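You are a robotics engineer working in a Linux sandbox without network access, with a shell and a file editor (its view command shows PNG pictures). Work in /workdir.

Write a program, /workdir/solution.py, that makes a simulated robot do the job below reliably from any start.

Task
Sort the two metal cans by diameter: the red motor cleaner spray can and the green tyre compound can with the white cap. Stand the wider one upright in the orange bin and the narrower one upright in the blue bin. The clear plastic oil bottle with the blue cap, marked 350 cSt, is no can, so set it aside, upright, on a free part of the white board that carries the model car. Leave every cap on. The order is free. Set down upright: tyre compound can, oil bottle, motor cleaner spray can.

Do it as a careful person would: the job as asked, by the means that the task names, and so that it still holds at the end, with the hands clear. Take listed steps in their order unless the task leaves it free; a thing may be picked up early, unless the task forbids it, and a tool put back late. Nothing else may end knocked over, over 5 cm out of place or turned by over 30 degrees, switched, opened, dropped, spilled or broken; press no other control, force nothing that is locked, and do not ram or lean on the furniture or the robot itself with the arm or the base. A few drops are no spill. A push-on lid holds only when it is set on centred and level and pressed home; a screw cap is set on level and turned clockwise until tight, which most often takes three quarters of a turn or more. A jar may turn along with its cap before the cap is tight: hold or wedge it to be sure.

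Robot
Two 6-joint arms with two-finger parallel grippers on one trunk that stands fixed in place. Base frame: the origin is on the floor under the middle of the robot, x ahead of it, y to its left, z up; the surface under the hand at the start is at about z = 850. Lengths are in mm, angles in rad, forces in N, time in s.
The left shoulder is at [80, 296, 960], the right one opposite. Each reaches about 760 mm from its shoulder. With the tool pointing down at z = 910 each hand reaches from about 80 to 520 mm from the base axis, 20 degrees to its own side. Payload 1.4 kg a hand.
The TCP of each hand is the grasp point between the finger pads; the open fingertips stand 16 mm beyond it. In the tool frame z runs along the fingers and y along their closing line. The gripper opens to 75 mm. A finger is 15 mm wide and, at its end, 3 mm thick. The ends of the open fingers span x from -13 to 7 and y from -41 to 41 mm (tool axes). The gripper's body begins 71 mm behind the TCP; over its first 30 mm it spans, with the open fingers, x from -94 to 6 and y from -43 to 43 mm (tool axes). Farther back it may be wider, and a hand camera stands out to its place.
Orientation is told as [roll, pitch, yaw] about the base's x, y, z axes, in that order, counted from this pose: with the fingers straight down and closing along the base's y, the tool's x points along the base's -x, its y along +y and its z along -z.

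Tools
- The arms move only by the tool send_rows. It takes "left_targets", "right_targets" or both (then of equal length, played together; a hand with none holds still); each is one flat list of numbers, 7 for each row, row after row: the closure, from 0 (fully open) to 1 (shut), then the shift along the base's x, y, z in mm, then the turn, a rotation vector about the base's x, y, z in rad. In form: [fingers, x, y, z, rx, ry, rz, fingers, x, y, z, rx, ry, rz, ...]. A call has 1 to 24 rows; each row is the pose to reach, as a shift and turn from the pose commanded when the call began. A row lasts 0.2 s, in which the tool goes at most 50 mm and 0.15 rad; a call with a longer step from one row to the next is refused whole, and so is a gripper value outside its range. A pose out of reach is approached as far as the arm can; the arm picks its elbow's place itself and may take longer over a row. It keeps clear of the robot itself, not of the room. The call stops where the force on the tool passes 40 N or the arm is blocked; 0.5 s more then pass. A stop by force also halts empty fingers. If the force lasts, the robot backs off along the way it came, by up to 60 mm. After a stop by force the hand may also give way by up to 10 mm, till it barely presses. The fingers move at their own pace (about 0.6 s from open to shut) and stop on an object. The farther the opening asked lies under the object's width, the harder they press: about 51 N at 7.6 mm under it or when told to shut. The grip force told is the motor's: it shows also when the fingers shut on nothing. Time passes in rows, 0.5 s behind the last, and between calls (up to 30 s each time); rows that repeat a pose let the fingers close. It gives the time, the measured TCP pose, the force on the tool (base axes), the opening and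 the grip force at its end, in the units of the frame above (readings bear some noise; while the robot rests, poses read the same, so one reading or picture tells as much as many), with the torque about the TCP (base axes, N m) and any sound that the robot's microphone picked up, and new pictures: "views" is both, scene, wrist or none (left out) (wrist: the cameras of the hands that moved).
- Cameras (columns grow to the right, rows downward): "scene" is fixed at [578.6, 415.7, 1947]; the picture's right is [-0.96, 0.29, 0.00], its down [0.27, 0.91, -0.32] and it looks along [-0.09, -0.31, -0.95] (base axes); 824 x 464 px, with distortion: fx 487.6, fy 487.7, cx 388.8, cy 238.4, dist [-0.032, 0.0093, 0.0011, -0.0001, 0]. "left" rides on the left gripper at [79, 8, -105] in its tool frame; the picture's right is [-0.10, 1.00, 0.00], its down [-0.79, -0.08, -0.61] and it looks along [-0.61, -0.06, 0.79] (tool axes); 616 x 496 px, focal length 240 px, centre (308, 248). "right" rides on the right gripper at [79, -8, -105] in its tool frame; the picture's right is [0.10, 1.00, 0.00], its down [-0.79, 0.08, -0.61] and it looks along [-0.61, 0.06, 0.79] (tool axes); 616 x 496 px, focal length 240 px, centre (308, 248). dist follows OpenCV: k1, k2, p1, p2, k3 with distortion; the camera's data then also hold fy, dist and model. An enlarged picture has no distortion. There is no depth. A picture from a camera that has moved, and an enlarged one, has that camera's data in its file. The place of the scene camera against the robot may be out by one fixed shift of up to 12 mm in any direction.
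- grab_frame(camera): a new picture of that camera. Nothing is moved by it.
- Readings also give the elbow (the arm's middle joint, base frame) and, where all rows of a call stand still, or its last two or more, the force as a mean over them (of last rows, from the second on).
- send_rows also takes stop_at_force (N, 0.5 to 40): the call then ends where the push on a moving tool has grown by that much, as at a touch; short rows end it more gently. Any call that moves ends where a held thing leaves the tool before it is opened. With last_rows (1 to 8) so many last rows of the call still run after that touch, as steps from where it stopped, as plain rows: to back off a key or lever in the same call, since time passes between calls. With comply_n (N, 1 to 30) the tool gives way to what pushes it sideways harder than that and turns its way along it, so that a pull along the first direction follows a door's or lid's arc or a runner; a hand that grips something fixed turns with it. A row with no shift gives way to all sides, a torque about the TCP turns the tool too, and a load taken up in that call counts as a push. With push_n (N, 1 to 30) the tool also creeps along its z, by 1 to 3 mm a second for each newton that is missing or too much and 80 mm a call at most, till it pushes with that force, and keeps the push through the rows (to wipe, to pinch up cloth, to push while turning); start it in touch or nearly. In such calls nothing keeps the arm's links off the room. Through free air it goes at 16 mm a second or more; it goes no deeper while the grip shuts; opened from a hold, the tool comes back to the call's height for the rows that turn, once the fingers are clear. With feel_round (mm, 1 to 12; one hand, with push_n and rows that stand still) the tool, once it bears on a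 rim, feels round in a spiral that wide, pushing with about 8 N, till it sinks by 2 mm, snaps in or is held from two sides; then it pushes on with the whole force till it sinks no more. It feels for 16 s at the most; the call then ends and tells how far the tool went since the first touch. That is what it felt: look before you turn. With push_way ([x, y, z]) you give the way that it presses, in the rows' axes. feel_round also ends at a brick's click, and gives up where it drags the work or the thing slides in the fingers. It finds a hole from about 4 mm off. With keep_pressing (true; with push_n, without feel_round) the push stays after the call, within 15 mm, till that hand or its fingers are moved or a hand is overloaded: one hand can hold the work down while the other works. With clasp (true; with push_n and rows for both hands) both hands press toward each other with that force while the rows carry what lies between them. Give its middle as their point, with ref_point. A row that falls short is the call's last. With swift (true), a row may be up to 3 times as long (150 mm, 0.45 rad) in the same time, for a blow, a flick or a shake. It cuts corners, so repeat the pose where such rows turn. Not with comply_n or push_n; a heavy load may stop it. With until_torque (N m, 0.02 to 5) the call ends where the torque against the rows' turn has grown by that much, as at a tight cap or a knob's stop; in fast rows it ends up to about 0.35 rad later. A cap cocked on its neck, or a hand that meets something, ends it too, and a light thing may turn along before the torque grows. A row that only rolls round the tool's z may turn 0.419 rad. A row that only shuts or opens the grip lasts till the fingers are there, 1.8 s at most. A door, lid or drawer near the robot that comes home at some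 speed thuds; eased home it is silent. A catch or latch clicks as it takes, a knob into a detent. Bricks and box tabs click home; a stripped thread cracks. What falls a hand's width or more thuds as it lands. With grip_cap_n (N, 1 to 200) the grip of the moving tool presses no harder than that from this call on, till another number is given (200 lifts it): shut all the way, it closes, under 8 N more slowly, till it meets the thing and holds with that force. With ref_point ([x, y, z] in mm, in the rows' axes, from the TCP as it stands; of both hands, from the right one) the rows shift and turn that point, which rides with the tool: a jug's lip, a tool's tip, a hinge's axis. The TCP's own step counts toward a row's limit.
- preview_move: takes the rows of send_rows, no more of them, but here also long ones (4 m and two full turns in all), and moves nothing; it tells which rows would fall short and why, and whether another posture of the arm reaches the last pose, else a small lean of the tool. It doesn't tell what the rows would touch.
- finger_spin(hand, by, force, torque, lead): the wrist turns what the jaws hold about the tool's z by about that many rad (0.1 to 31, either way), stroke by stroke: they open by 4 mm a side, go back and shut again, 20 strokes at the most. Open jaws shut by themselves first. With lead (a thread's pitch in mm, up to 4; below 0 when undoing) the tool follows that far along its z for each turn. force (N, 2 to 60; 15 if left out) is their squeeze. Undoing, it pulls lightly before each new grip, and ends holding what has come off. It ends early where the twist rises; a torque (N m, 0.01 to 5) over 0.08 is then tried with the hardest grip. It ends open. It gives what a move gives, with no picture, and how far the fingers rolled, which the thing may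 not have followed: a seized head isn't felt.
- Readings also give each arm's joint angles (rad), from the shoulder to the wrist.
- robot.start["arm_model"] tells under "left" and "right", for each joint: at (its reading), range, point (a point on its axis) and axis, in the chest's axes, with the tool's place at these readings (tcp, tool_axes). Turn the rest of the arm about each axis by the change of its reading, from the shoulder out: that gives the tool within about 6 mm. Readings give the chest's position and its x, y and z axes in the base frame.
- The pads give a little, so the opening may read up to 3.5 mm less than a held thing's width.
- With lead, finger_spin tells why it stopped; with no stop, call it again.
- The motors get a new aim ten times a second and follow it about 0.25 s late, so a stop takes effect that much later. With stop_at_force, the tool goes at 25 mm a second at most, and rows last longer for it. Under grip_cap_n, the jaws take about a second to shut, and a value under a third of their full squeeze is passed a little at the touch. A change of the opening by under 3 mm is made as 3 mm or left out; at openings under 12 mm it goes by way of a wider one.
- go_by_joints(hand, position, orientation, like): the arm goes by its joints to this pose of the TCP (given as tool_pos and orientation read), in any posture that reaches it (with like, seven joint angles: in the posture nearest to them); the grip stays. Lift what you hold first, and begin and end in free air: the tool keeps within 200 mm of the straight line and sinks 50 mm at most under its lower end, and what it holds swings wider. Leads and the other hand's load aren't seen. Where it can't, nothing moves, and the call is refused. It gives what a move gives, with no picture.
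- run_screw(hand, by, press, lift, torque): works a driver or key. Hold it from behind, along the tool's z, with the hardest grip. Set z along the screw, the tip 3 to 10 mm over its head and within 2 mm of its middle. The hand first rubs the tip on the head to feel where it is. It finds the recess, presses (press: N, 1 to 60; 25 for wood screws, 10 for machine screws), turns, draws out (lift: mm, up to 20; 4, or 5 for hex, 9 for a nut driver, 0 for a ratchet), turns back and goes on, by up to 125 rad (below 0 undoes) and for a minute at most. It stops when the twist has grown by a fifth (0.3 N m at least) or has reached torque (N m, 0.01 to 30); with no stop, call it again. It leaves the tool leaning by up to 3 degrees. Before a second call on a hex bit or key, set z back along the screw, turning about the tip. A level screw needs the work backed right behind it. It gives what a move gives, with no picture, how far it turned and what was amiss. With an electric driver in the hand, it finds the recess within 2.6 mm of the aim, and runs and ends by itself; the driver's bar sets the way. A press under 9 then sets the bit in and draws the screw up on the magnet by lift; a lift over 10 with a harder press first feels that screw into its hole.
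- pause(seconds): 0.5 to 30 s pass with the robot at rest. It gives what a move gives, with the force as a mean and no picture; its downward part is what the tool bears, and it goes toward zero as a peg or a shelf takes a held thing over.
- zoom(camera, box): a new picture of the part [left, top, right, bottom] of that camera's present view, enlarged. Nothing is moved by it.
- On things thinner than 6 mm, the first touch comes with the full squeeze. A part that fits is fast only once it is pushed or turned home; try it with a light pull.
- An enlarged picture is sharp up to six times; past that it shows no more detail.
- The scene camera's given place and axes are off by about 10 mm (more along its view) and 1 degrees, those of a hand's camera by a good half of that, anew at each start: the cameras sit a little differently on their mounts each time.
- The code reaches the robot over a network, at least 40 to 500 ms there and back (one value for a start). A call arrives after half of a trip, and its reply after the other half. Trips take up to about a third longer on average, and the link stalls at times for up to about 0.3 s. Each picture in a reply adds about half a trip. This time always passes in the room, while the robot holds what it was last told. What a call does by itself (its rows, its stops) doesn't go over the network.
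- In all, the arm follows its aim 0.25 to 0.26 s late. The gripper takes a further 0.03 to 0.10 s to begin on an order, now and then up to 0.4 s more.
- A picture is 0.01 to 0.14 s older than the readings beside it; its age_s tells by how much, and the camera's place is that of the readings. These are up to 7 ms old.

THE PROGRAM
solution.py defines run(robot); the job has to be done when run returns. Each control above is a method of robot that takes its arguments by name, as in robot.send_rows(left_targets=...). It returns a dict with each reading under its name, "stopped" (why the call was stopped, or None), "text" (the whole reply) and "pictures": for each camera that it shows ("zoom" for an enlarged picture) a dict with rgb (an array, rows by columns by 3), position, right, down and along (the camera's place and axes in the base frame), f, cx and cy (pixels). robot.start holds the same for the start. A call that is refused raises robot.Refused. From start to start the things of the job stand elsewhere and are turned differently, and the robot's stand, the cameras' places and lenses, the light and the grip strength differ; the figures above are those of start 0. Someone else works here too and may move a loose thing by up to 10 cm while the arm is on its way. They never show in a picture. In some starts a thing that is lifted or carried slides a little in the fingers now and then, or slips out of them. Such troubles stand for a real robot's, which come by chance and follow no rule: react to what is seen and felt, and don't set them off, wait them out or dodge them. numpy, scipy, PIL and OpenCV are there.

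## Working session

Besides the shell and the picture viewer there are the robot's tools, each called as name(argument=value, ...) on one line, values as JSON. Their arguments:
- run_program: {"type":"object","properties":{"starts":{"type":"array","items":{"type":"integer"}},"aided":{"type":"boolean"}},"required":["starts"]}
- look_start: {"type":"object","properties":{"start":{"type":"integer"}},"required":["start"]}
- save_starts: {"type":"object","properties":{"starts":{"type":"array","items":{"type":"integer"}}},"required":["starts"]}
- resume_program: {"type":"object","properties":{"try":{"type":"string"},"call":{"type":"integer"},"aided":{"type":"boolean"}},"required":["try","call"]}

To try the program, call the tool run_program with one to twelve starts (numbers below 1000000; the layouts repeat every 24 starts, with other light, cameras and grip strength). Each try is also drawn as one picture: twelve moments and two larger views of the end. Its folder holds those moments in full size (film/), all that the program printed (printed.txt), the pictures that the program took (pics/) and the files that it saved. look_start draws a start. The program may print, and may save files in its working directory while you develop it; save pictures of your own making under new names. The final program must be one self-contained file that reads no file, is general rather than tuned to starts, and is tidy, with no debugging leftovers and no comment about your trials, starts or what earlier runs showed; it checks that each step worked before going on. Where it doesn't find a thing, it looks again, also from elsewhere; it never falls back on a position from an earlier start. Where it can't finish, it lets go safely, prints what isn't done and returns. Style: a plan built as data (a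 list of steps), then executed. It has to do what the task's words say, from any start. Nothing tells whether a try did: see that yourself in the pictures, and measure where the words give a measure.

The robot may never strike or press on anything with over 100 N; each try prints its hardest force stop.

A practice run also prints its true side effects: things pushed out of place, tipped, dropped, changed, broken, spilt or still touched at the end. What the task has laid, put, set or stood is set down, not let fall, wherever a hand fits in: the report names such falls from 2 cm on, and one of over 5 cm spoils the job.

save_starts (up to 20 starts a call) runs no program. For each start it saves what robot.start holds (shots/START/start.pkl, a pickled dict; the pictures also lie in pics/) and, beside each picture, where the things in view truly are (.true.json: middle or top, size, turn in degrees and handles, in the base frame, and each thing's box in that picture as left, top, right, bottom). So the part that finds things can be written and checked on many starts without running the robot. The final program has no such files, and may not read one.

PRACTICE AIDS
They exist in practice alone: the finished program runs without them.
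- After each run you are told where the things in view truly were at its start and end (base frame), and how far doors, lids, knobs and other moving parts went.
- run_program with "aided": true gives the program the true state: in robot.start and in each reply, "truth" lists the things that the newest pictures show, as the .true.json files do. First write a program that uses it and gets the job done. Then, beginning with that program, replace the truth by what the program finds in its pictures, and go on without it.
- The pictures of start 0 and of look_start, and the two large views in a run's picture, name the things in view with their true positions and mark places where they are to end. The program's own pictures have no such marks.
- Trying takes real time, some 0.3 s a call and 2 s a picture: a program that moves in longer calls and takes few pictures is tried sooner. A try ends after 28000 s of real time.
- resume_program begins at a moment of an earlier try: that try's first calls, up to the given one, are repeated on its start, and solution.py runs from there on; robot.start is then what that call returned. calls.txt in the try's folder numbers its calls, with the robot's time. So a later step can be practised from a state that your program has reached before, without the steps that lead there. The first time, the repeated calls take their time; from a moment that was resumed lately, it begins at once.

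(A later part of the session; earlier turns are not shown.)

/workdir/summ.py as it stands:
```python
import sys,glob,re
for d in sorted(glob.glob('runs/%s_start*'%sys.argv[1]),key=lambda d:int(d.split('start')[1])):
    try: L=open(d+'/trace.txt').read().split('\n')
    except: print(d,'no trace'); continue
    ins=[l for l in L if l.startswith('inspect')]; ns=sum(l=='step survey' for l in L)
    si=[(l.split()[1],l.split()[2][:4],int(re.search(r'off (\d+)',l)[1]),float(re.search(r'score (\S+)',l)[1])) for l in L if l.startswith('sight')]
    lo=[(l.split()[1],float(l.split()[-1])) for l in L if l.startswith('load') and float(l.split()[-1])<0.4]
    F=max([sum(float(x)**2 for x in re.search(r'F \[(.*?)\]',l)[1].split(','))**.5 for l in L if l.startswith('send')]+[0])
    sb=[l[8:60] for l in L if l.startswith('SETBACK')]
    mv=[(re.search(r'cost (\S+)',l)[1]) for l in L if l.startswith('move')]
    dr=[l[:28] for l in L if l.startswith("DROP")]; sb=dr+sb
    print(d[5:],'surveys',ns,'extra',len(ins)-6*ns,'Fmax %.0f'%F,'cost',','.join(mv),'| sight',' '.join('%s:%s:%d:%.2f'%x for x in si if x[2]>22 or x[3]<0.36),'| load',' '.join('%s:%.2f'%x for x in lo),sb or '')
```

run_program(starts=[77,80,81,84,85,86,87,88,89,90], aided=true)

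```text
start 77: the program ran to its end; ended at 221 s after 172 calls; force stops 0; side effects: none; picture: runs/024_start77/film.png
truly, at the start (base frame, mm): tyre compound can middle [527.0, -80.0, 897.0], turned -90.0 degrees; parts bin middle [331.0, -144.0, 875.0], turned 178.0 degrees; damper oil bottle middle [374.0, 35.0, 905.0], turned -119.0 degrees; set-up board middle [808.0, 100.0, 860.0], turned -90.0 degrees; motor cleaner can middle [517.0, 278.0, 939.0], turned -54.0 degrees; parts bin middle [374.0, 279.0, 875.0], turned 38.0 degrees; spray button middle [517.0, 278.0, 1037.0], slid to -0.0 (shut 0.0, open 3.0); dauber cap middle [526.0, -80.0, 907.0], turned -90.0 degrees; spur gear middle [660.0, -254.0, 859.0], turned -90.0 degrees; dusting brush middle [638.0, -394.0, 858.0], turned -20.0 degrees; parts tray middle [660.0, -230.0, 863.0], turned -90.0 degrees; spur gear middle [660.0, -204.0, 859.0], turned -90.0 degrees; measuring cup middle [380.0, 120.0, 879.0], turned -90.0 degrees; oil bottle cap middle [374.0, 35.0, 955.0], turned -119.0 degrees; cleaning swab middle [715.0, 352.0, 855.0], turned -22.0 degrees; lap timer reset key middle [658.0, 677.0, 866.0], slid to -0.0 (shut 0.0, open 1.0)
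truly, at the end (base frame, mm): tyre compound can middle [336.0, -144.0, 899.0], turned -98.0 degrees; parts bin middle [334.0, -142.0, 875.0], turned 178.0 degrees; damper oil bottle middle [654.0, 203.0, 922.0], turned -112.0 degrees; set-up board middle [808.0, 100.0, 860.0], turned -90.0 degrees; motor cleaner can middle [383.0, 278.0, 943.0], turned -54.0 degrees; parts bin middle [379.0, 278.0, 875.0], turned 37.0 degrees; spray button middle [382.0, 278.0, 1041.0], slid to -0.0 (shut 0.0, open 3.0)
truly, parts that move: spray button slides from 0 (shut) to 3 (open) mm: -0 at the start, -0 to -0 on the way, -0 at the end; lap timer reset key slides from 0 (shut) to 1 (open) mm: -0 at the start, -0 to -0 on the way, -0 at the end; wheel hub turns from 0 (shut) to 360 (open) degrees: 0 at the start, 0 to 0 on the way, 0 at the end; pinion gear turns from 0 (shut) to 360 (open) degrees: -0 at the start, -0 to -0 on the way, -0 at the end; rear axle turns from 0 (shut) to 360 (open) degrees: 0 at the start, 0 to 0 on the way, 0 at the end
Done: the tyre compound can (52 mm across) stands in its place, the blue bin.
Done: the motor cleaner spray can (66 mm across) stands in its place, the orange bin.
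Done: the oil bottle (37 mm across) stands in its place, the white board.

start 80: the program ran to its end; ended at 270 s after 182 calls; force stops 0; side effects: none; picture: runs/024_start80/film.png
truly, at the start (base frame, mm): tyre compound can middle [527.0, -280.0, 897.0], turned -90.0 degrees; parts bin middle [356.0, -215.0, 875.0], turned 94.0 degrees; damper oil bottle middle [507.0, -150.0, 905.0], turned 90.0 degrees; set-up board middle [808.0, -100.0, 860.0], turned -90.0 degrees; motor cleaner can middle [500.0, 15.0, 939.0], turned 165.0 degrees; parts bin middle [418.0, 167.0, 875.0], turned 76.0 degrees; battery pack middle [650.0, 320.0, 862.0], turned -83.0 degrees; lap timer reset key middle [658.0, 477.0, 866.0], slid to -0.0 (shut 0.0, open 1.0); battery pack middle [718.0, 275.0, 862.0], turned -86.0 degrees; tools drawer middle [481.0, -700.0, 652.0], slid to 0.0 (shut 0.0, open 380.0); lap timer start key middle [658.0, 503.0, 866.0], slid to -0.0 (shut 0.0, open 1.0); pocket lap timer middle [670.0, 490.0, 859.0], turned -90.0 degrees; spray button middle [500.0, 15.0, 1037.0], slid to -0.0 (shut 0.0, open 3.0); cleaning swab middle [715.0, 152.0, 855.0], turned -22.0 degrees; dusting brush middle [638.0, -594.0, 858.0], turned -20.0 degrees; measuring cup middle [380.0, -80.0, 879.0], turned -90.0 degrees
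truly, at the end (base frame, mm): tyre compound can middle [357.0, -212.0, 899.0], turned -15.0 degrees; parts bin middle [356.0, -215.0, 875.0], turned 94.0 degrees; damper oil bottle middle [651.0, -199.0, 922.0], turned 80.0 degrees; set-up board middle [808.0, -100.0, 860.0], turned -90.0 degrees; motor cleaner can middle [422.0, 166.0, 943.0], turned -178.0 degrees; parts bin middle [421.0, 166.0, 875.0], turned 76.0 degrees; dauber cap middle [357.0, -212.0, 909.0], turned -15.0 degrees
truly, parts that move: lap timer reset key slides from 0 (shut) to 1 (open) mm: -0 at the start, -0 to -0 on the way, -0 at the end; tools drawer slides from 0 (shut) to 380 (open) mm: 0 at the start, 0 to 0 on the way, 0 at the end; lap timer start key slides from 0 (shut) to 1 (open) mm: -0 at the start, -0 to -0 on the way, -0 at the end; spray button slides from 0 (shut) to 3 (open) mm: -0 at the start, -0 to -0 on the way, -0 at the end; rear axle turns from 0 (shut) to 360 (open) degrees: 0 at the start, 0 to 0 on the way, 0 at the end; wheel hub turns from 0 (shut) to 360 (open) degrees: 0 at the start, 0 to 0 on the way, 0 at the end; pinion gear turns from 0 (shut) to 360 (open) degrees: -0 at the start, -0 to -0 on the way, -0 at the end
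Done: the tyre compound can (54 mm across) stands in its place, the blue bin.
Done: the motor cleaner spray can (67 mm across) stands in its place, the orange bin.
Done: the oil bottle (38 mm across) stands in its place, the white board.

start 81: the program ran to its end; ended at 243 s after 174 calls; force stops 0; side effects: none; picture: runs/024_start81/film.png
truly, at the start (base frame, mm): tyre compound can middle [527.0, -280.0, 897.0], turned -90.0 degrees; parts bin middle [370.0, -381.0, 875.0], turned -129.0 degrees; damper oil bottle middle [456.0, -164.0, 905.0], turned -28.0 degrees; set-up board middle [808.0, -100.0, 860.0], turned -90.0 degrees; motor cleaner can middle [512.0, -16.0, 939.0], turned -44.0 degrees; parts bin middle [356.0, 131.0, 875.0], turned -111.0 degrees; battery pack middle [650.0, 320.0, 862.0], turned -83.0 degrees; lap timer reset key middle [658.0, 477.0, 866.0], slid to -0.0 (shut 0.0, open 1.0); battery pack middle [718.0, 275.0, 862.0], turned -86.0 degrees; lap timer start key middle [658.0, 503.0, 866.0], slid to -0.0 (shut 0.0, open 1.0); pocket lap timer middle [670.0, 490.0, 859.0], turned -90.0 degrees; tools drawer middle [481.0, -700.0, 652.0], slid to 0.0 (shut 0.0, open 380.0); cleaning swab middle [715.0, 152.0, 855.0], turned -22.0 degrees; spray button middle [512.0, -16.0, 1037.0], slid to -0.0 (shut 0.0, open 3.0); measuring cup middle [380.0, -80.0, 879.0], turned -90.0 degrees; battery pack middle [785.0, 270.0, 862.0], turned -93.0 degrees
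truly, at the end (base frame, mm): tyre compound can middle [375.0, -377.0, 899.0], turned -42.0 degrees; parts bin middle [372.0, -380.0, 875.0], turned -129.0 degrees; damper oil bottle middle [643.0, -200.0, 922.0], turned -39.0 degrees; set-up board middle [808.0, -100.0, 860.0], turned -90.0 degrees; motor cleaner can middle [364.0, 139.0, 943.0], turned -22.0 degrees; parts bin middle [362.0, 139.0, 875.0], turned -112.0 degrees; dauber cap middle [375.0, -377.0, 909.0], turned -42.0 degrees; spray button middle [364.0, 139.0, 1041.0], slid to -0.0 (shut 0.0, open 3.0)
truly, parts that move: lap timer reset key slides from 0 (shut) to 1 (open) mm: -0 at the start, -0 to -0 on the way, -0 at the end; lap timer start key slides from 0 (shut) to 1 (open) mm: -0 at the start, -0 to -0 on the way, -0 at the end; tools drawer slides from 0 (shut) to 380 (open) mm: 0 at the start, 0 to 0 on the way, 0 at the end; spray button slides from 0 (shut) to 3 (open) mm: -0 at the start, -0 to -0 on the way, -0 at the end; wheel hub turns from 0 (shut) to 360 (open) degrees: 0 at the start, 0 to 0 on the way, 0 at the end; rear axle turns from 0 (shut) to 360 (open) degrees: 0 at the start, 0 to 0 on the way, 0 at the end; pinion gear turns from 0 (shut) to 360 (open) degrees: -0 at the start, -0 to -0 on the way, -0 at the end
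Done: the tyre compound can (54 mm across) stands in its place, the blue bin.
Done: the motor cleaner spray can (66 mm across) stands in its place, the orange bin.
Done: the oil bottle (38 mm across) stands in its place, the white board.

start 84: the program ran to its end; ended at 207 s after 171 calls; force stops 0; side effects: none; picture: runs/024_start84/film.png
truly, at the start (base frame, mm): tyre compound can middle [527.0, 20.0, 897.0], turned -90.0 degrees; parts bin middle [390.0, -107.0, 875.0], turned -140.0 degrees; damper oil bottle middle [391.0, 156.0, 905.0], turned -113.0 degrees; set-up board middle [808.0, 200.0, 860.0], turned -90.0 degrees; motor cleaner can middle [519.0, 275.0, 941.0], turned 98.0 degrees; parts bin middle [400.0, 450.0, 875.0], turned 167.0 degrees; measuring cup middle [380.0, 220.0, 879.0], turned -90.0 degrees; oil bottle cap middle [391.0, 156.0, 955.0], turned -113.0 degrees; dusting brush middle [638.0, -294.0, 858.0], turned -20.0 degrees; spray button middle [514.0, 275.0, 1038.0], slid to -0.0 (shut 0.0, open 3.0); tools drawer middle [481.0, -400.0, 652.0], slid to 0.0 (shut 0.0, open 380.0); spur gear middle [660.0, -154.0, 859.0], turned -90.0 degrees; parts tray middle [660.0, -130.0, 863.0], turned -90.0 degrees; spur gear middle [660.0, -104.0, 859.0], turned -90.0 degrees; dauber cap middle [526.0, 20.0, 907.0], turned -90.0 degrees; rear axle middle [649.0, 192.0, 904.0], turned to 0.0 degrees (shut 0.0, open 360.0)
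truly, at the end (base frame, mm): tyre compound can middle [402.0, -102.0, 899.0], turned -62.0 degrees; parts bin middle [396.0, -104.0, 875.0], turned -139.0 degrees; damper oil bottle middle [657.0, 91.0, 922.0], turned -56.0 degrees; set-up board middle [808.0, 200.0, 860.0], turned -90.0 degrees; motor cleaner can middle [413.0, 454.0, 943.0], turned 121.0 degrees; parts bin middle [410.0, 454.0, 875.0], turned 167.0 degrees; spray button middle [413.0, 454.0, 1041.0], slid to -0.0 (shut 0.0, open 3.0)
truly, parts that move: spray button slides from 0 (shut) to 3 (open) mm: -0 at the start, -0 to -0 on the way, -0 at the end; tools drawer slides from 0 (shut) to 380 (open) mm: 0 at the start, 0 to 0 on the way, 0 at the end; rear axle turns from 0 (shut) to 360 (open) degrees: 0 at the start, 0 to 0 on the way, 0 at the end; tyres drawer slides from 0 (shut) to 380 (open) mm: 0 at the start, 0 to 0 on the way, 0 at the end; wheel hub turns from 0 (shut) to 360 (open) degrees: 0 at the start, 0 to 0 on the way, 0 at the end; pinion gear turns from 0 (shut) to 360 (open) degrees: -0 at the start, -0 to -0 on the way, -0 at the end
Done: the tyre compound can (53 mm across) stands in its place, the blue bin.
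Done: the motor cleaner spray can (66 mm across) stands in its place, the orange bin.
Done: the oil bottle (37 mm across) stands in its place, the white board.

start 85: the program ran to its end; ended at 225 s after 171 calls; force stops 0; side effects: none; picture: runs/024_start85/film.png
truly, at the start (base frame, mm): tyre compound can middle [527.0, -80.0, 897.0], turned -90.0 degrees; parts bin middle [405.0, -169.0, 875.0], turned -163.0 degrees; damper oil bottle middle [458.0, 21.0, 905.0], turned 113.0 degrees; set-up board middle [808.0, 100.0, 860.0], turned -90.0 degrees; motor cleaner can middle [509.0, 158.0, 939.0], turned 13.0 degrees; parts bin middle [444.0, 315.0, 875.0], turned 109.0 degrees; measuring cup middle [380.0, 120.0, 879.0], turned -90.0 degrees; spray button middle [509.0, 158.0, 1037.0], slid to -0.0 (shut 0.0, open 3.0); dauber cap middle [526.0, -80.0, 907.0], turned -90.0 degrees; oil bottle cap middle [458.0, 21.0, 955.0], turned 113.0 degrees; tools drawer middle [481.0, -500.0, 652.0], slid to 0.0 (shut 0.0, open 380.0); dusting brush middle [638.0, -394.0, 858.0], turned -20.0 degrees; spur gear middle [660.0, -254.0, 859.0], turned -90.0 degrees; parts tray middle [660.0, -230.0, 863.0], turned -90.0 degrees; spur gear middle [660.0, -204.0, 859.0], turned -90.0 degrees; rear axle middle [649.0, 92.0, 904.0], turned to 0.0 degrees (shut 0.0, open 360.0)
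truly, at the end (base frame, mm): tyre compound can middle [415.0, -165.0, 899.0], turned -92.0 degrees; parts bin middle [409.0, -167.0, 875.0], turned -162.0 degrees; damper oil bottle middle [646.0, 211.0, 922.0], turned 135.0 degrees; set-up board middle [808.0, 100.0, 860.0], turned -90.0 degrees; motor cleaner can middle [448.0, 316.0, 943.0], turned 38.0 degrees; parts bin middle [447.0, 315.0, 875.0], turned 109.0 degrees; spray button middle [448.0, 316.0, 1041.0], slid to -0.0 (shut 0.0, open 3.0)
truly, parts that move: spray button slides from 0 (shut) to 3 (open) mm: -0 at the start, -0 to -0 on the way, -0 at the end; tools drawer slides from 0 (shut) to 380 (open) mm: 0 at the start, 0 to 0 on the way, 0 at the end; rear axle turns from 0 (shut) to 360 (open) degrees: 0 at the start, 0 to 0 on the way, 0 at the end; wheel hub turns from 0 (shut) to 360 (open) degrees: 0 at the start, 0 to 0 on the way, 0 at the end; pinion gear turns from 0 (shut) to 360 (open) degrees: -0 at the start, -0 to -0 on the way, -0 at the end
Done: the tyre compound can (52 mm across) stands in its place, the blue bin.
Done: the motor cleaner spray can (67 mm across) stands in its place, the orange bin.
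Done: the oil bottle (37 mm across) stands in its place, the white board.

start 86: the program ran to its end; ended at 495 s after 463 calls; force stops 0; side effects: none; picture: runs/024_start86/film.png
truly, at the start (base frame, mm): tyre compound can middle [527.0, 20.0, 897.0], turned -90.0 degrees; parts bin middle [415.0, -76.0, 875.0], turned -98.0 degrees; damper oil bottle middle [377.0, 144.0, 905.0], turned -164.0 degrees; set-up board middle [808.0, 200.0, 860.0], turned -90.0 degrees; motor cleaner can middle [497.0, 244.0, 939.0], turned 169.0 degrees; parts bin middle [418.0, 483.0, 875.0], turned 118.0 degrees; measuring cup middle [380.0, 220.0, 879.0], turned -90.0 degrees; oil bottle cap middle [377.0, 144.0, 955.0], turned -164.0 degrees; spray button middle [497.0, 244.0, 1037.0], slid to -0.0 (shut 0.0, open 3.0); dusting brush middle [638.0, -294.0, 858.0], turned -20.0 degrees; tools drawer middle [481.0, -400.0, 652.0], slid to 0.0 (shut 0.0, open 380.0); spur gear middle [660.0, -154.0, 859.0], turned -90.0 degrees; parts tray middle [660.0, -130.0, 863.0], turned -90.0 degrees; spur gear middle [660.0, -104.0, 859.0], turned -90.0 degrees; dauber cap middle [526.0, 20.0, 907.0], turned -90.0 degrees; rear axle middle [649.0, 192.0, 904.0], turned to 0.0 degrees (shut 0.0, open 360.0)
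truly, at the end (base frame, mm): tyre compound can middle [412.0, -89.0, 899.0], turned -147.0 degrees; parts bin middle [416.0, -77.0, 875.0], turned -98.0 degrees; damper oil bottle middle [649.0, 304.0, 922.0], turned -84.0 degrees; set-up board middle [808.0, 200.0, 860.0], turned -90.0 degrees; motor cleaner can middle [422.0, 486.0, 943.0], turned -157.0 degrees; parts bin middle [420.0, 484.0, 875.0], turned 118.0 degrees; spray button middle [422.0, 486.0, 1041.0], slid to -0.0 (shut 0.0, open 3.0)
truly, parts that move: spray button slides from 0 (shut) to 3 (open) mm: -0 at the start, -0 to -0 on the way, -0 at the end; tools drawer slides from 0 (shut) to 380 (open) mm: 0 at the start, 0 to 0 on the way, 0 at the end; rear axle turns from 0 (shut) to 360 (open) degrees: 0 at the start, 0 to 0 on the way, 0 at the end; wheel hub turns from 0 (shut) to 360 (open) degrees: 0 at the start, 0 to 0 on the way, 0 at the end; pinion gear turns from 0 (shut) to 360 (open) degrees: -0 at the start, -0 to -0 on the way, -0 at the end
Setback: the oil bottle is not where it was.
Setback: the oil bottle is not where it was.
Setback: the oil bottle is not where it was.
Setback: the oil bottle is not where it was.
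Setback: the oil bottle is not where it was.
Setback: the oil bottle is not where it was.
Setback: the oil bottle is not where it was.
Setback: the oil bottle is not where it was.
Done: the tyre compound can (52 mm across) stands in its place, the blue bin.
Done: the motor cleaner spray can (66 mm across) stands in its place, the orange bin.
Done: the oil bottle (37 mm across) stands in its place, the white board.

start 87: the program ran to its end; ended at 192 s after 171 calls; force stops 0; side effects: none; picture: runs/024_start87/film.png
truly, at the start (base frame, mm): tyre compound can middle [527.0, -280.0, 897.0], turned -90.0 degrees; parts bin middle [360.0, -208.0, 875.0], turned 3.0 degrees; damper oil bottle middle [499.0, -213.0, 905.0], turned 81.0 degrees; set-up board middle [808.0, -100.0, 860.0], turned -90.0 degrees; motor cleaner can middle [516.0, -14.0, 939.0], turned 81.0 degrees; parts bin middle [339.0, 164.0, 875.0], turned 77.0 degrees; dauber cap middle [526.0, -280.0, 907.0], turned -90.0 degrees; oil bottle cap middle [499.0, -213.0, 955.0], turned 81.0 degrees; battery pack middle [650.0, 320.0, 862.0], turned -83.0 degrees; spur gear middle [660.0, -404.0, 859.0], turned -90.0 degrees; parts tray middle [660.0, -430.0, 863.0], turned -90.0 degrees; spur gear middle [660.0, -454.0, 859.0], turned -90.0 degrees; battery pack middle [718.0, 275.0, 862.0], turned -86.0 degrees; measuring cup middle [380.0, -80.0, 879.0], turned -90.0 degrees; dusting brush middle [638.0, -594.0, 858.0], turned -20.0 degrees; pocket lap timer middle [670.0, 490.0, 859.0], turned -90.0 degrees
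truly, at the end (base frame, mm): tyre compound can middle [368.0, -206.0, 899.0], turned -92.0 degrees; parts bin middle [364.0, -207.0, 875.0], turned 3.0 degrees; damper oil bottle middle [655.0, -204.0, 922.0], turned 104.0 degrees; set-up board middle [808.0, -100.0, 860.0], turned -90.0 degrees; motor cleaner can middle [339.0, 169.0, 943.0], turned 104.0 degrees; parts bin middle [340.0, 167.0, 875.0], turned 76.0 degrees; dauber cap middle [368.0, -206.0, 909.0], turned -92.0 degrees
truly, parts that move: wheel hub turns from 0 (shut) to 360 (open) degrees: 0 at the start, 0 to 0 on the way, 0 at the end; pinion gear turns from 0 (shut) to 360 (open) degrees: -0 at the start, -0 to -0 on the way, -0 at the end; rear axle turns from 0 (shut) to 360 (open) degrees: 0 at the start, 0 to 0 on the way, 0 at the end; spray button slides from 0 (shut) to 3 (open) mm: -0 at the start, -0 to -0 on the way, -0 at the end
Done: the tyre compound can (53 mm across) stands in its place, the blue bin.
Done: the motor cleaner spray can (66 mm across) stands in its place, the orange bin.
Done: the oil bottle (40 mm across) stands in its place, the white board.

start 88: the program ran to its end; ended at 294 s after 169 calls; force stops 0; side effects: none; picture: runs/024_start88/film.png
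truly, at the start (base frame, mm): tyre compound can middle [527.0, -280.0, 897.0], turned -90.0 degrees; parts bin middle [344.0, -276.0, 875.0], turned -49.0 degrees; damper oil bottle middle [413.0, -142.0, 905.0], turned 2.0 degrees; set-up board middle [808.0, -100.0, 860.0], turned -90.0 degrees; motor cleaner can middle [494.0, 2.0, 939.0], turned -169.0 degrees; parts bin middle [380.0, 142.0, 875.0], turned 154.0 degrees; battery pack middle [650.0, 320.0, 862.0], turned -83.0 degrees; lap timer reset key middle [658.0, 477.0, 866.0], slid to -0.0 (shut 0.0, open 1.0); battery pack middle [718.0, 275.0, 862.0], turned -86.0 degrees; lap timer start key middle [658.0, 503.0, 866.0], slid to -0.0 (shut 0.0, open 1.0); pocket lap timer middle [670.0, 490.0, 859.0], turned -90.0 degrees; tools drawer middle [481.0, -700.0, 652.0], slid to 0.0 (shut 0.0, open 380.0); spray button middle [494.0, 2.0, 1037.0], slid to -0.0 (shut 0.0, open 3.0); cleaning swab middle [715.0, 152.0, 855.0], turned -22.0 degrees; dusting brush middle [638.0, -594.0, 858.0], turned -20.0 degrees; measuring cup middle [380.0, -80.0, 879.0], turned -90.0 degrees
truly, at the end (base frame, mm): tyre compound can middle [347.0, -279.0, 899.0], turned -135.0 degrees; parts bin middle [345.0, -276.0, 875.0], turned -49.0 degrees; damper oil bottle middle [636.0, -201.0, 922.0], turned 44.0 degrees; set-up board middle [808.0, -100.0, 860.0], turned -90.0 degrees; motor cleaner can middle [388.0, 139.0, 943.0], turned -158.0 degrees; parts bin middle [383.0, 141.0, 875.0], turned 153.0 degrees; dauber cap middle [347.0, -279.0, 909.0], turned -135.0 degrees
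truly, parts that move: lap timer reset key slides from 0 (shut) to 1 (open) mm: -0 at the start, -0 to -0 on the way, -0 at the end; lap timer start key slides from 0 (shut) to 1 (open) mm: -0 at the start, -0 to -0 on the way, -0 at the end; tools drawer slides from 0 (shut) to 380 (open) mm: 0 at the start, 0 to 0 on the way, 0 at the end; spray button slides from 0 (shut) to 3 (open) mm: -0 at the start, -0 to -0 on the way, -0 at the end; wheel hub turns from 0 (shut) to 360 (open) degrees: 0 at the start, 0 to 0 on the way, 0 at the end; rear axle turns from 0 (shut) to 360 (open) degrees: 0 at the start, 0 to 0 on the way, 0 at the end; pinion gear turns from 0 (shut) to 360 (open) degrees: -0 at the start, -0 to -0 on the way, -0 at the end
Done: the tyre compound can (52 mm across) stands in its place, the blue bin.
Done: the motor cleaner spray can (67 mm across) stands in its place, the orange bin.
Done: the oil bottle (37 mm across) stands in its place, the white board.

start 89: the program ran to its end; ended at 212 s after 182 calls; force stops 0; side effects: none; picture: runs/024_start89/film.png
truly, at the start (base frame, mm): tyre compound can middle [527.0, -80.0, 897.0], turned -90.0 degrees; parts bin middle [338.0, -171.0, 875.0], turned -89.0 degrees; damper oil bottle middle [530.0, 116.0, 905.0], turned -114.0 degrees; set-up board middle [808.0, 100.0, 860.0], turned -90.0 degrees; motor cleaner can middle [517.0, 254.0, 939.0], turned 78.0 degrees; parts bin middle [376.0, 320.0, 875.0], turned -27.0 degrees; spray button middle [517.0, 254.0, 1037.0], slid to -0.0 (shut 0.0, open 3.0); dauber cap middle [526.0, -80.0, 907.0], turned -90.0 degrees; spur gear middle [660.0, -254.0, 859.0], turned -90.0 degrees; dusting brush middle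 [638.0, -394.0, 858.0], turned -20.0 degrees; parts tray middle [660.0, -230.0, 863.0], turned -90.0 degrees; spur gear middle [660.0, -204.0, 859.0], turned -90.0 degrees; measuring cup middle [380.0, 120.0, 879.0], turned -90.0 degrees; battery pack middle [650.0, 520.0, 862.0], turned -83.0 degrees; tools drawer middle [481.0, -500.0, 652.0], slid to 0.0 (shut 0.0, open 380.0); oil bottle cap middle [530.0, 116.0, 955.0], turned -114.0 degrees
truly, at the end (base frame, mm): tyre compound can middle [340.0, -169.0, 899.0], turned -37.0 degrees; parts bin middle [339.0, -170.0, 875.0], turned -89.0 degrees; damper oil bottle middle [652.0, 198.0, 922.0], turned -103.0 degrees; set-up board middle [808.0, 100.0, 860.0], turned -90.0 degrees; motor cleaner can middle [384.0, 320.0, 943.0], turned 88.0 degrees; parts bin middle [379.0, 320.0, 875.0], turned -27.0 degrees; spray button middle [384.0, 320.0, 1041.0], slid to -0.0 (shut 0.0, open 3.0); dauber cap middle [340.0, -169.0, 909.0], turned -37.0 degrees
truly, parts that move: spray button slides from 0 (shut) to 3 (open) mm: -0 at the start, -0 to -0 on the way, -0 at the end; tools drawer slides from 0 (shut) to 380 (open) mm: 0 at the start, 0 to 0 on the way, 0 at the end; wheel hub turns from 0 (shut) to 360 (open) degrees: 0 at the start, 0 to 0 on the way, 0 at the end; pinion gear turns from 0 (shut) to 360 (open) degrees: -0 at the start, -0 to -0 on the way, -0 at the end; rear axle turns from 0 (shut) to 360 (open) degrees: 0 at the start, 0 to 0 on the way, 0 at the end
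Done: the tyre compound can (53 mm across) stands in its place, the blue bin.
Done: the motor cleaner spray can (66 mm across) stands in its place, the orange bin.
Done: the oil bottle (37 mm across) stands in its place, the white board.

start 90: the program ran to its end; ended at 221 s after 174 calls; force stops 0; side effects: none; picture: runs/024_start90/film.png
truly, at the start (base frame, mm): tyre compound can middle [527.0, -280.0, 897.0], turned -90.0 degrees; parts bin middle [354.0, -274.0, 875.0], turned -144.0 degrees; damper oil bottle middle [523.0, -82.0, 905.0], turned -57.0 degrees; set-up board middle [808.0, -100.0, 860.0], turned -90.0 degrees; motor cleaner can middle [516.0, 82.0, 939.0], turned -5.0 degrees; parts bin middle [325.0, 180.0, 875.0], turned 175.0 degrees; dauber cap middle [526.0, -280.0, 907.0], turned -90.0 degrees; battery pack middle [650.0, 320.0, 862.0], turned -83.0 degrees; spur gear middle [660.0, -404.0, 859.0], turned -90.0 degrees; parts tray middle [660.0, -430.0, 863.0], turned -90.0 degrees; spur gear middle [660.0, -454.0, 859.0], turned -90.0 degrees; battery pack middle [718.0, 275.0, 862.0], turned -86.0 degrees; measuring cup middle [380.0, -80.0, 879.0], turned -90.0 degrees; dusting brush middle [638.0, -594.0, 858.0], turned -20.0 degrees; pocket lap timer middle [670.0, 490.0, 859.0], turned -90.0 degrees; cleaning swab middle [715.0, 152.0, 855.0], turned -22.0 degrees
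truly, at the end (base frame, mm): tyre compound can middle [359.0, -273.0, 899.0], turned -64.0 degrees; parts bin middle [357.0, -274.0, 875.0], turned -144.0 degrees; damper oil bottle middle [656.0, -198.0, 922.0], turned -65.0 degrees; set-up board middle [808.0, -100.0, 860.0], turned -90.0 degrees; motor cleaner can middle [340.0, 173.0, 943.0], turned -7.0 degrees; parts bin middle [337.0, 175.0, 875.0], turned 175.0 degrees; dauber cap middle [359.0, -273.0, 909.0], turned -64.0 degrees; spray button middle [340.0, 173.0, 1041.0], slid to -0.0 (shut 0.0, open 3.0)
truly, parts that move: wheel hub turns from 0 (shut) to 360 (open) degrees: 0 at the start, 0 to 0 on the way, 0 at the end; pinion gear turns from 0 (shut) to 360 (open) degrees: -0 at the start, -0 to -0 on the way, -0 at the end; rear axle turns from 0 (shut) to 360 (open) degrees: 0 at the start, 0 to 0 on the way, 0 at the end; spray button slides from 0 (shut) to 3 (open) mm: -0 at the start, -0 to -0 on the way, -0 at the end
Done: the tyre compound can (53 mm across) stands in its place, the blue bin.
Done: the motor cleaner spray can (66 mm across) stands in its place, the orange bin.
Done: the oil bottle (38 mm across) stands in its place, the white board.
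```

```bash
cd /workdir && python3 summ.py 024 | cut -c1-330; grep -E "^(move|sight.*oil)" runs/024_start86/trace.txt | cut -c1-140 | head -14; for d in runs/024_start{81,84,90,87}; do awk '/^step set_down/{printf "%s:",substr($3,1,3)} /^touch/{gsub(/[\[\]]/,""); printf " %d/%.0f/%.0f",$2,$3,$NF} /^step withdraw/{printf " | "} END{print ""}' $d/trace.txt | tr -s ' |'; done | cut -c1-170
```

```text
024_start77 surveys 4 extra 15 Fmax 11 cost 6.2,0.7,11.5 | sight  | load  
024_start80 surveys 4 extra 15 Fmax 15 cost 0.2,17.2,9.2 | sight  | load  
024_start81 surveys 4 extra 15 Fmax 13 cost 8.1,0.2,10.2 | sight 16:moto:27:0.83 | load  
024_start84 surveys 4 extra 15 Fmax 15 cost 8.3,0.4,18.7 | sight  | load  
024_start85 surveys 4 extra 15 Fmax 11 cost 3.4,0.5,5.7 | sight  | load  
024_start86 surveys 12 extra 87 Fmax 11 cost 0.7,10.7,10.7,10.7,10.7,10.8,10.8,10.8,10.8,10.8,6.7 | sight 65:whit:25:0.86 | load  ['the oil bottle is not where it was', 'the oil bottle is not where it was', 'the oil bottle is not where it was', 'the oil bottle is not where it was', 'the oil bottle is not where it was', 'the oil 
024_start87 surveys 4 extra 15 Fmax 14 cost 0.5,16.1,4.1 | sight  | load  
024_start88 surveys 4 extra 15 Fmax 13 cost 7.3,0.4,24.6 | sight  | load  
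024_start89 surveys 4 extra 15 Fmax 13 cost 9.1,0.8,10.3 | sight  | load  
024_start90 surveys 4 extra 15 Fmax 13 cost 5.6,0.5,17.6 | sight  | load  
move left pitch 0.7 grasp [495.7 240.5 972.1] swing -0.07 target [416.3 477.4 852.6] cost 0.7 orange bin 880.0
move left pitch 0.7 grasp [376.7 140.6 894.1] swing -0.9 target [640.6 298.1 866.5] cost 10.7 white board 880.0
sight 15 oil bottle off 8 [-6.2  7.5  2.3] [0.7 2.1 0.2] score 0.69 err [-1.7 -2.6 -0.7] [-0.8 -1.6  1. ]
sight 16 oil bottle off 1 [-0.8  0.9 -0.6] [0.2 0.7 0.1] score 0.67 err [-2.2 -3.2 -0.7] [-1.3 -2.   1.5]
sight 17 oil bottle off 1 [-0.1  1.2  0. ] [0.3 0.1 0. ] score 0.61 err [-2.6 -3.5 -0.1] [-1.4 -2.3  1.5]
sight 18 oil bottle off 1 [-0.4  0.5 -0.6] [ 0.  0. -0.] score 0.5 err [-3.4 -3.2 -0.3] [-1.4 -2.3  1.5]
sight 19 oil bottle off 13 [12.1  7.3  0.4] [ 0.8 -0.8  0.2] score 0.42 err [ -6.5 -15.8   2.6] [-0.6 -2.9  1.1]
move left pitch 0.69 grasp [376.6 140.7 894.1] swing -0.9 target [640.6 298.1 866.5] cost 10.7 white board 880.0
sight 20 oil bottle off 2 [ 0.4 -2.8  2.6] [-0.4  0.   0. ] score 0.7 err [-0.8 -3.3  0.2] [-1.5 -1.9  1.6]
sight 21 oil bottle off 0 [ 0.2  0.2 -1.9] [ 0.2 -0.1 -0. ] score 0.68 err [-1.7 -3.3 -1.3] [-1.4 -2.1  1.6]
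sight 22 oil bottle off 1 [0.3 1.4 0. ] [ 0.3 -0.2 -0. ] score 0.62 err [-2.3 -3.5 -0.6] [-1.2 -2.4  1.4]
sight 23 oil bottle off 1 [-0.3  1.1 -0.2] [ 0.  -0.1 -0. ] score 0.5 err [-3.3 -3.4 -0.1] [-1.2 -2.4  1.4]
sight 24 oil bottle off 14 [10.5  8.3 -0.8] [0.9 0.8 0.2] score 0.37 err [ -7.8 -15.9   2.7] [-1.5 -3.4  1.9]
move left pitch 0.69 grasp [376.7 140.7 894.1] swing -0.9 target [640.6 298.1 866.5] cost 10.7 white board 880.0
tyr: 11/26/32 16/28/4 7/0/4 | mot: 11/41/21 12/18/3 7/-0/3 | oil: 12/21/-3 6/6/-9 6/0/-10 | 
tyr: 11/27/37 18/34/2 6/0/2 | mot: 11/36/16 11/13/3 7/-1/4 | oil: 13/21/2 6/0/2 | 
tyr: 11/34/26 14/24/2 6/0/1 | mot: 11/34/21 12/16/4 7/0/5 | oil: 12/15/5 7/0/5 | 
mot: 11/44/10 9/6/4 7/0/4 | oil: 12/19/-1 6/0/-1 | tyr: 11/27/36 17/33/3 6/-0/3 | 
```

```bash
cd /workdir && wc -l p*.py solution.py && cat mk.sh && cat p0_head.py p4_plan.py
```

```text
    68 p0_head.py
   326 p1_vision.py
   329 p2_arm.py
   298 p3_bench.py
   184 p4_plan.py
   276 p5_steps.py
    18 p8_blind.py
    33 p8_hook.py
    37 p8_move.py
    83 p9_trace.py
    17 probe_touch.py
  1564 solution.py
  3233 total
#!/bin/bash
cd /workdir; cat p0_head.py p1_vision.py p2_arm.py p3_bench.py p4_plan.py p5_steps.py p9_trace.py > solution.py; python3 -m py_compile solution.py
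"""Sort two cans into bins by diameter and stand an oil bottle on the set-up board.

The scene camera maps the bench; each grasp and each set-down is then guided by the camera of
the hand that does it. Lengths are in mm, angles in rad, poses in the robot's base frame.
"""
from dataclasses import dataclass, field
from itertools import permutations

import cv2
import numpy as np
from scipy import ndimage
from scipy.spatial.distance import cdist
from scipy.spatial.transform import Rotation

TABLE = 850.0
UP = np.array([0.0, 0.0, 1.0])
DOWN = np.diag([-1.0, 1.0, -1.0])
SIDE = {"left": 1, "right": -1}


def turn(vector):
    return Rotation.from_rotvec(vector).as_matrix()


def turn_between(start, end):
    return Rotation.from_matrix(end @ start.T).as_rotvec()


def about_z(angle):
    return turn(np.multiply.outer(angle, UP))


def unit(vector):
    return vector / (np.linalg.norm(vector, axis=-1, keepdims=True) + 1e-9)


def tipping(start, end):
    """The shortest turn that takes one direction to another."""
    axis = np.cross(start, end)
    return turn(unit(axis) * np.arctan2(np.linalg.norm(axis), start @ end))


def angle_between(first, second):
    return np.arccos(np.clip(unit(first) @ unit(second), -1, 1))


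@dataclass
class Pose:
    pos: np.ndarray
    rot: np.ndarray = field(default_factory=lambda: np.eye(3))

    def __matmul__(self, other):
        return Pose(self.pos + self.rot @ other.pos, self.rot @ other.rot)

    def inverse(self):
        return Pose(-self.rot.T @ self.pos, self.rot.T)

    def apply(self, points):
        return self.pos + np.asarray(points) @ self.rot.T

    def shifted(self, shift):
        return Pose(self.pos + shift, self.rot)

    @property
    def axis(self):
        return self.rot[:, 2]


# ---------------------------------------------------------------- choosing how to do each job

STAND_OFF = 100.0
CARRY_HEIGHT = TABLE + 88
WORKING_FLOOR, LOWEST_FLOOR = TABLE + 30, TABLE + 5
STOP_AREA = ([350, -500, TABLE], [490, 500, TABLE])
LYING = turn([0, np.pi / 2, 0])


@dataclass
class Move:
    """How a container is taken to its goal, or to a stop on the way if goal is None."""

    item: Thing
    side: str
    grasp: Pose
    target: Pose
    goal: Thing
    floor: float
    cost: float


def backed(pose, distance):
    return pose.shifted(-distance * pose.axis)


def jaw_opening(item):
    return min(OPEN, 2 * item.shape.radius + 26)


def release_opening(item):
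    return min(OPEN, 2 * item.shape.radius + 14)


def cheapest(options, extra_cost):
    """The (cost, option) that is lowest once extra_cost(option), which is never negative, is added."""
    best = (BLOCKED, None)
    for cost, option in sorted(options, key=lambda pair: pair[0]):
        if cost >= best[0]:
            break
        best = min(best, (cost + extra_cost(option), option), key=lambda pair: pair[0])
    return best


def hover(side, target, held, back=0.0, aside=0.0):
    """The tool's pose with its load at carrying height over a target, or back and aside from there."""
    tool = target @ held.inverse()
    forward = unit(tool.axis * [1, 1, 0])
    shift = (CARRY_HEIGHT - target.pos[2]) * UP - back * forward + aside * np.cross(UP, forward)
    return within_reach(side, tool.shifted(shift))


def viewpoint(hand, move, room):
    """A pose near the target from which the hand's camera sees the goal past the load."""
    def extra_cost(pose):
        return room.cost(hand.side, [pose, above], hand.balls())

    above = hover(hand.side, move.target, hand.held)
    aside = 3 * max(hand.load.shape.radius - 10, 0) * (move.goal.shape is not BOARD)
    options = []
    for share in (1, -1, 0.6, -0.6, 0):
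        pose = hover(hand.side, move.target, hand.held, back=45, aside=share * aside)
        options.append((12 * (1 - abs(share)) + 0.02 * np.linalg.norm(pose.pos - hand.pose.pos), pose))
    return cheapest(options, extra_cost)[1] or above


def grips(item):
    """The ways to hold a container, as (cost, tool pose in the container's frame).

    A low grip is the safer one, and the palm has to stay clear of the container's top.
    """
    if item.standing:
        return [(10 * abs(pitch - 0.7) + (height - min(item.grip_heights)), Pose(height * UP, aim(0, pitch)))
                for height in item.grip_heights for pitch in np.arange(0.4, 1.25, 0.1)
                if (item.shape.height - height) * np.cos(pitch) + 15 * np.sin(pitch) < PALM - 6]
    point = np.array([-5.0, 0.0, max(item.grip_heights)])
    return [(5 * abs(pitch - 1.2), Pose(point, aim(0, pitch) @ about_z(flip)))
            for pitch in np.arange(0.55, 2.5, 0.15) for flip in (0, np.pi)]


def destinations(side, bench, item, poses=None):
    """Where a container may be set down, as (cost, pose, goal).

    A free spot serves as a stop when it has first to be stood up, turned, or brought within the other arm's reach.
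    """
    shape, goal, found = item.shape, item.goal, []
    if item.standing:
        others = [other.pillars((poses or {}).get(other)) for other in bench.items if other.pose and other is not item]
        others = np.vstack([np.zeros((0, 4))] + others)
        places = bench.board_spots if goal is bench.board else [goal.pose.pos + BIN_FLOOR * UP]
        for rank, place in enumerate(places):
            if (np.linalg.norm(others[:, :2] - place[:2], axis=1) > others[:, 2] + shape.radius + 2).all():
                found += [(0.5 * rank, Pose(place, rot), goal) for rot in TURNS]
    for spot in bench.free_points(grid(*STOP_AREA, 45), shape.radius + 30, item):
        if bench.support(spot) > TABLE:
            continue
        if item.standing:
            gain = np.linalg.norm(item.pose.pos - goal.pose.pos) - np.linalg.norm(spot - goal.pose.pos)
            found += [(200 - 0.1 * gain, Pose(spot, rot), None) for rot in TURNS if gain > 60]
            continue
        away = 0.05 * np.linalg.norm(spot - item.middle)
        found += [(away, Pose(spot, rot), None) for rot in TURNS]
        for rot in TURNS[::2] @ LYING:
            askew = angle_between(rot[:, 2], (arm_base(side) - spot) * [1, 1, 0])
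            found.append((200 + away + 30 * askew, Pose(spot + shape.radius * UP - shape.height / 2 * rot[:, 2], rot), None))
    return found


def plan_target(side, item, held, places, room):
    """The best (cost, (target, goal)) among the places for a container that is held like this."""
    def extra_cost(option):
        tool = option[0] @ grip
        above = hover(side, option[0], held)
        cost = room.cost(side, [above, tool, backed(tool, 80)], hand_balls(release_opening(item)))
        if not item.standing and cost < BLOCKED:
            cost += room.cost(side, [above, tool.shifted(30 * UP)], loaded_balls(item.shape, held))
        return cost

    grip, balls = held.inverse(), hand_balls(release_opening(item))
    if not places:
        return BLOCKED, None
    positions, rotations = (np.array([getattr(pose, part) for _, pose, _ in places]) for part in ("pos", "rot"))
    positions, rotations = positions + rotations @ grip.pos, rotations @ grip.rot
    bottoms = positions[:, 2:] + rotations[:, 2] @ balls[:, :3].T - balls[:, 3]
    too_low = (bottoms[:, balls[:, 4] == 0] < room.floor - 2).any(1) | (bottoms < TABLE).any(1)
    costs = strain(side, positions, rotations) + BLOCKED * too_low
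    options = [(cost + more, (pose, goal)) for (cost, pose, goal), more in zip(places, costs) if more < BLOCKED]
    return cheapest(sorted(options, key=lambda pair: pair[0])[:60], extra_cost)


def plan_move(bench, item, poses=None, floor=WORKING_FLOOR):
    """The best Move for a container, with the other things at these poses; None if there is none."""
    floor = floor if item.standing else LOWEST_FLOOR
    room = bench.room(item, poses, floor)
    places = {side: destinations(side, bench, item, poses) for side in SIDE}
    ways, targets = grips(item), {}

    def extra_cost(option):
        side, way, grasp = option
        held, raised = ways[way][1].inverse(), within_reach(side, grasp.shifted(50 * UP))
        if targets.get((side, way), (0,))[0] >= BLOCKED:
            return BLOCKED
        cost = room.cost(side, [backed(grasp, STAND_OFF), grasp, raised], hand_balls(jaw_opening(item)))
        if cost >= BLOCKED:
            return BLOCKED
        if (side, way) not in targets:
            targets[side, way] = plan_target(side, item, held, places[side], room)
        more, found = targets[side, way]
        if found and not item.standing:
            balls = loaded_balls(item.shape, held)
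            more += room.cost(side, [raised] + room.route(side, raised, hover(side, found[0], held), balls), balls)
        return cost + more

    options = []
    for way, (cost, grip) in enumerate(ways):
        rotations = item.pose.rot @ TURNS
        positions, rotations = item.pose.pos + rotations @ grip.pos, rotations @ grip.rot
        for side in SIDE:
            costs = cost + strain(side, positions, rotations) + BLOCKED * (rotations[:, 2, 2] > 0)
            options += [(costs[i], (side, way, Pose(positions[i], rotations[i]))) for i in np.flatnonzero(costs < BLOCKED)]
    cost, best = cheapest(options, extra_cost)
    if best is None:
        return plan_move(bench, item, poses, LOWEST_FLOOR) if floor > LOWEST_FLOOR else None
    side, way, grasp = best
    return Move(item, side, grasp, *targets[side, way][1], floor, cost + 100 * (floor == LOWEST_FLOOR))


def choose_order(bench, items):
    """The containers that can be moved, in the order in which they are least in one another's way."""
    moves = {}

    def outcome(order):
        cost, poses = 0.0, {}
        for item in order:
            key = (item, frozenset(poses))
            if key not in moves:
                moves[key] = plan_move(bench, item, poses)
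            if moves[key]:
                cost, poses = cost + moves[key].cost - BLOCKED, {**poses, item: moves[key].target}
        return cost, list(poses)

    return min(map(outcome, permutations(items)), key=lambda result: result[0])[1]
```

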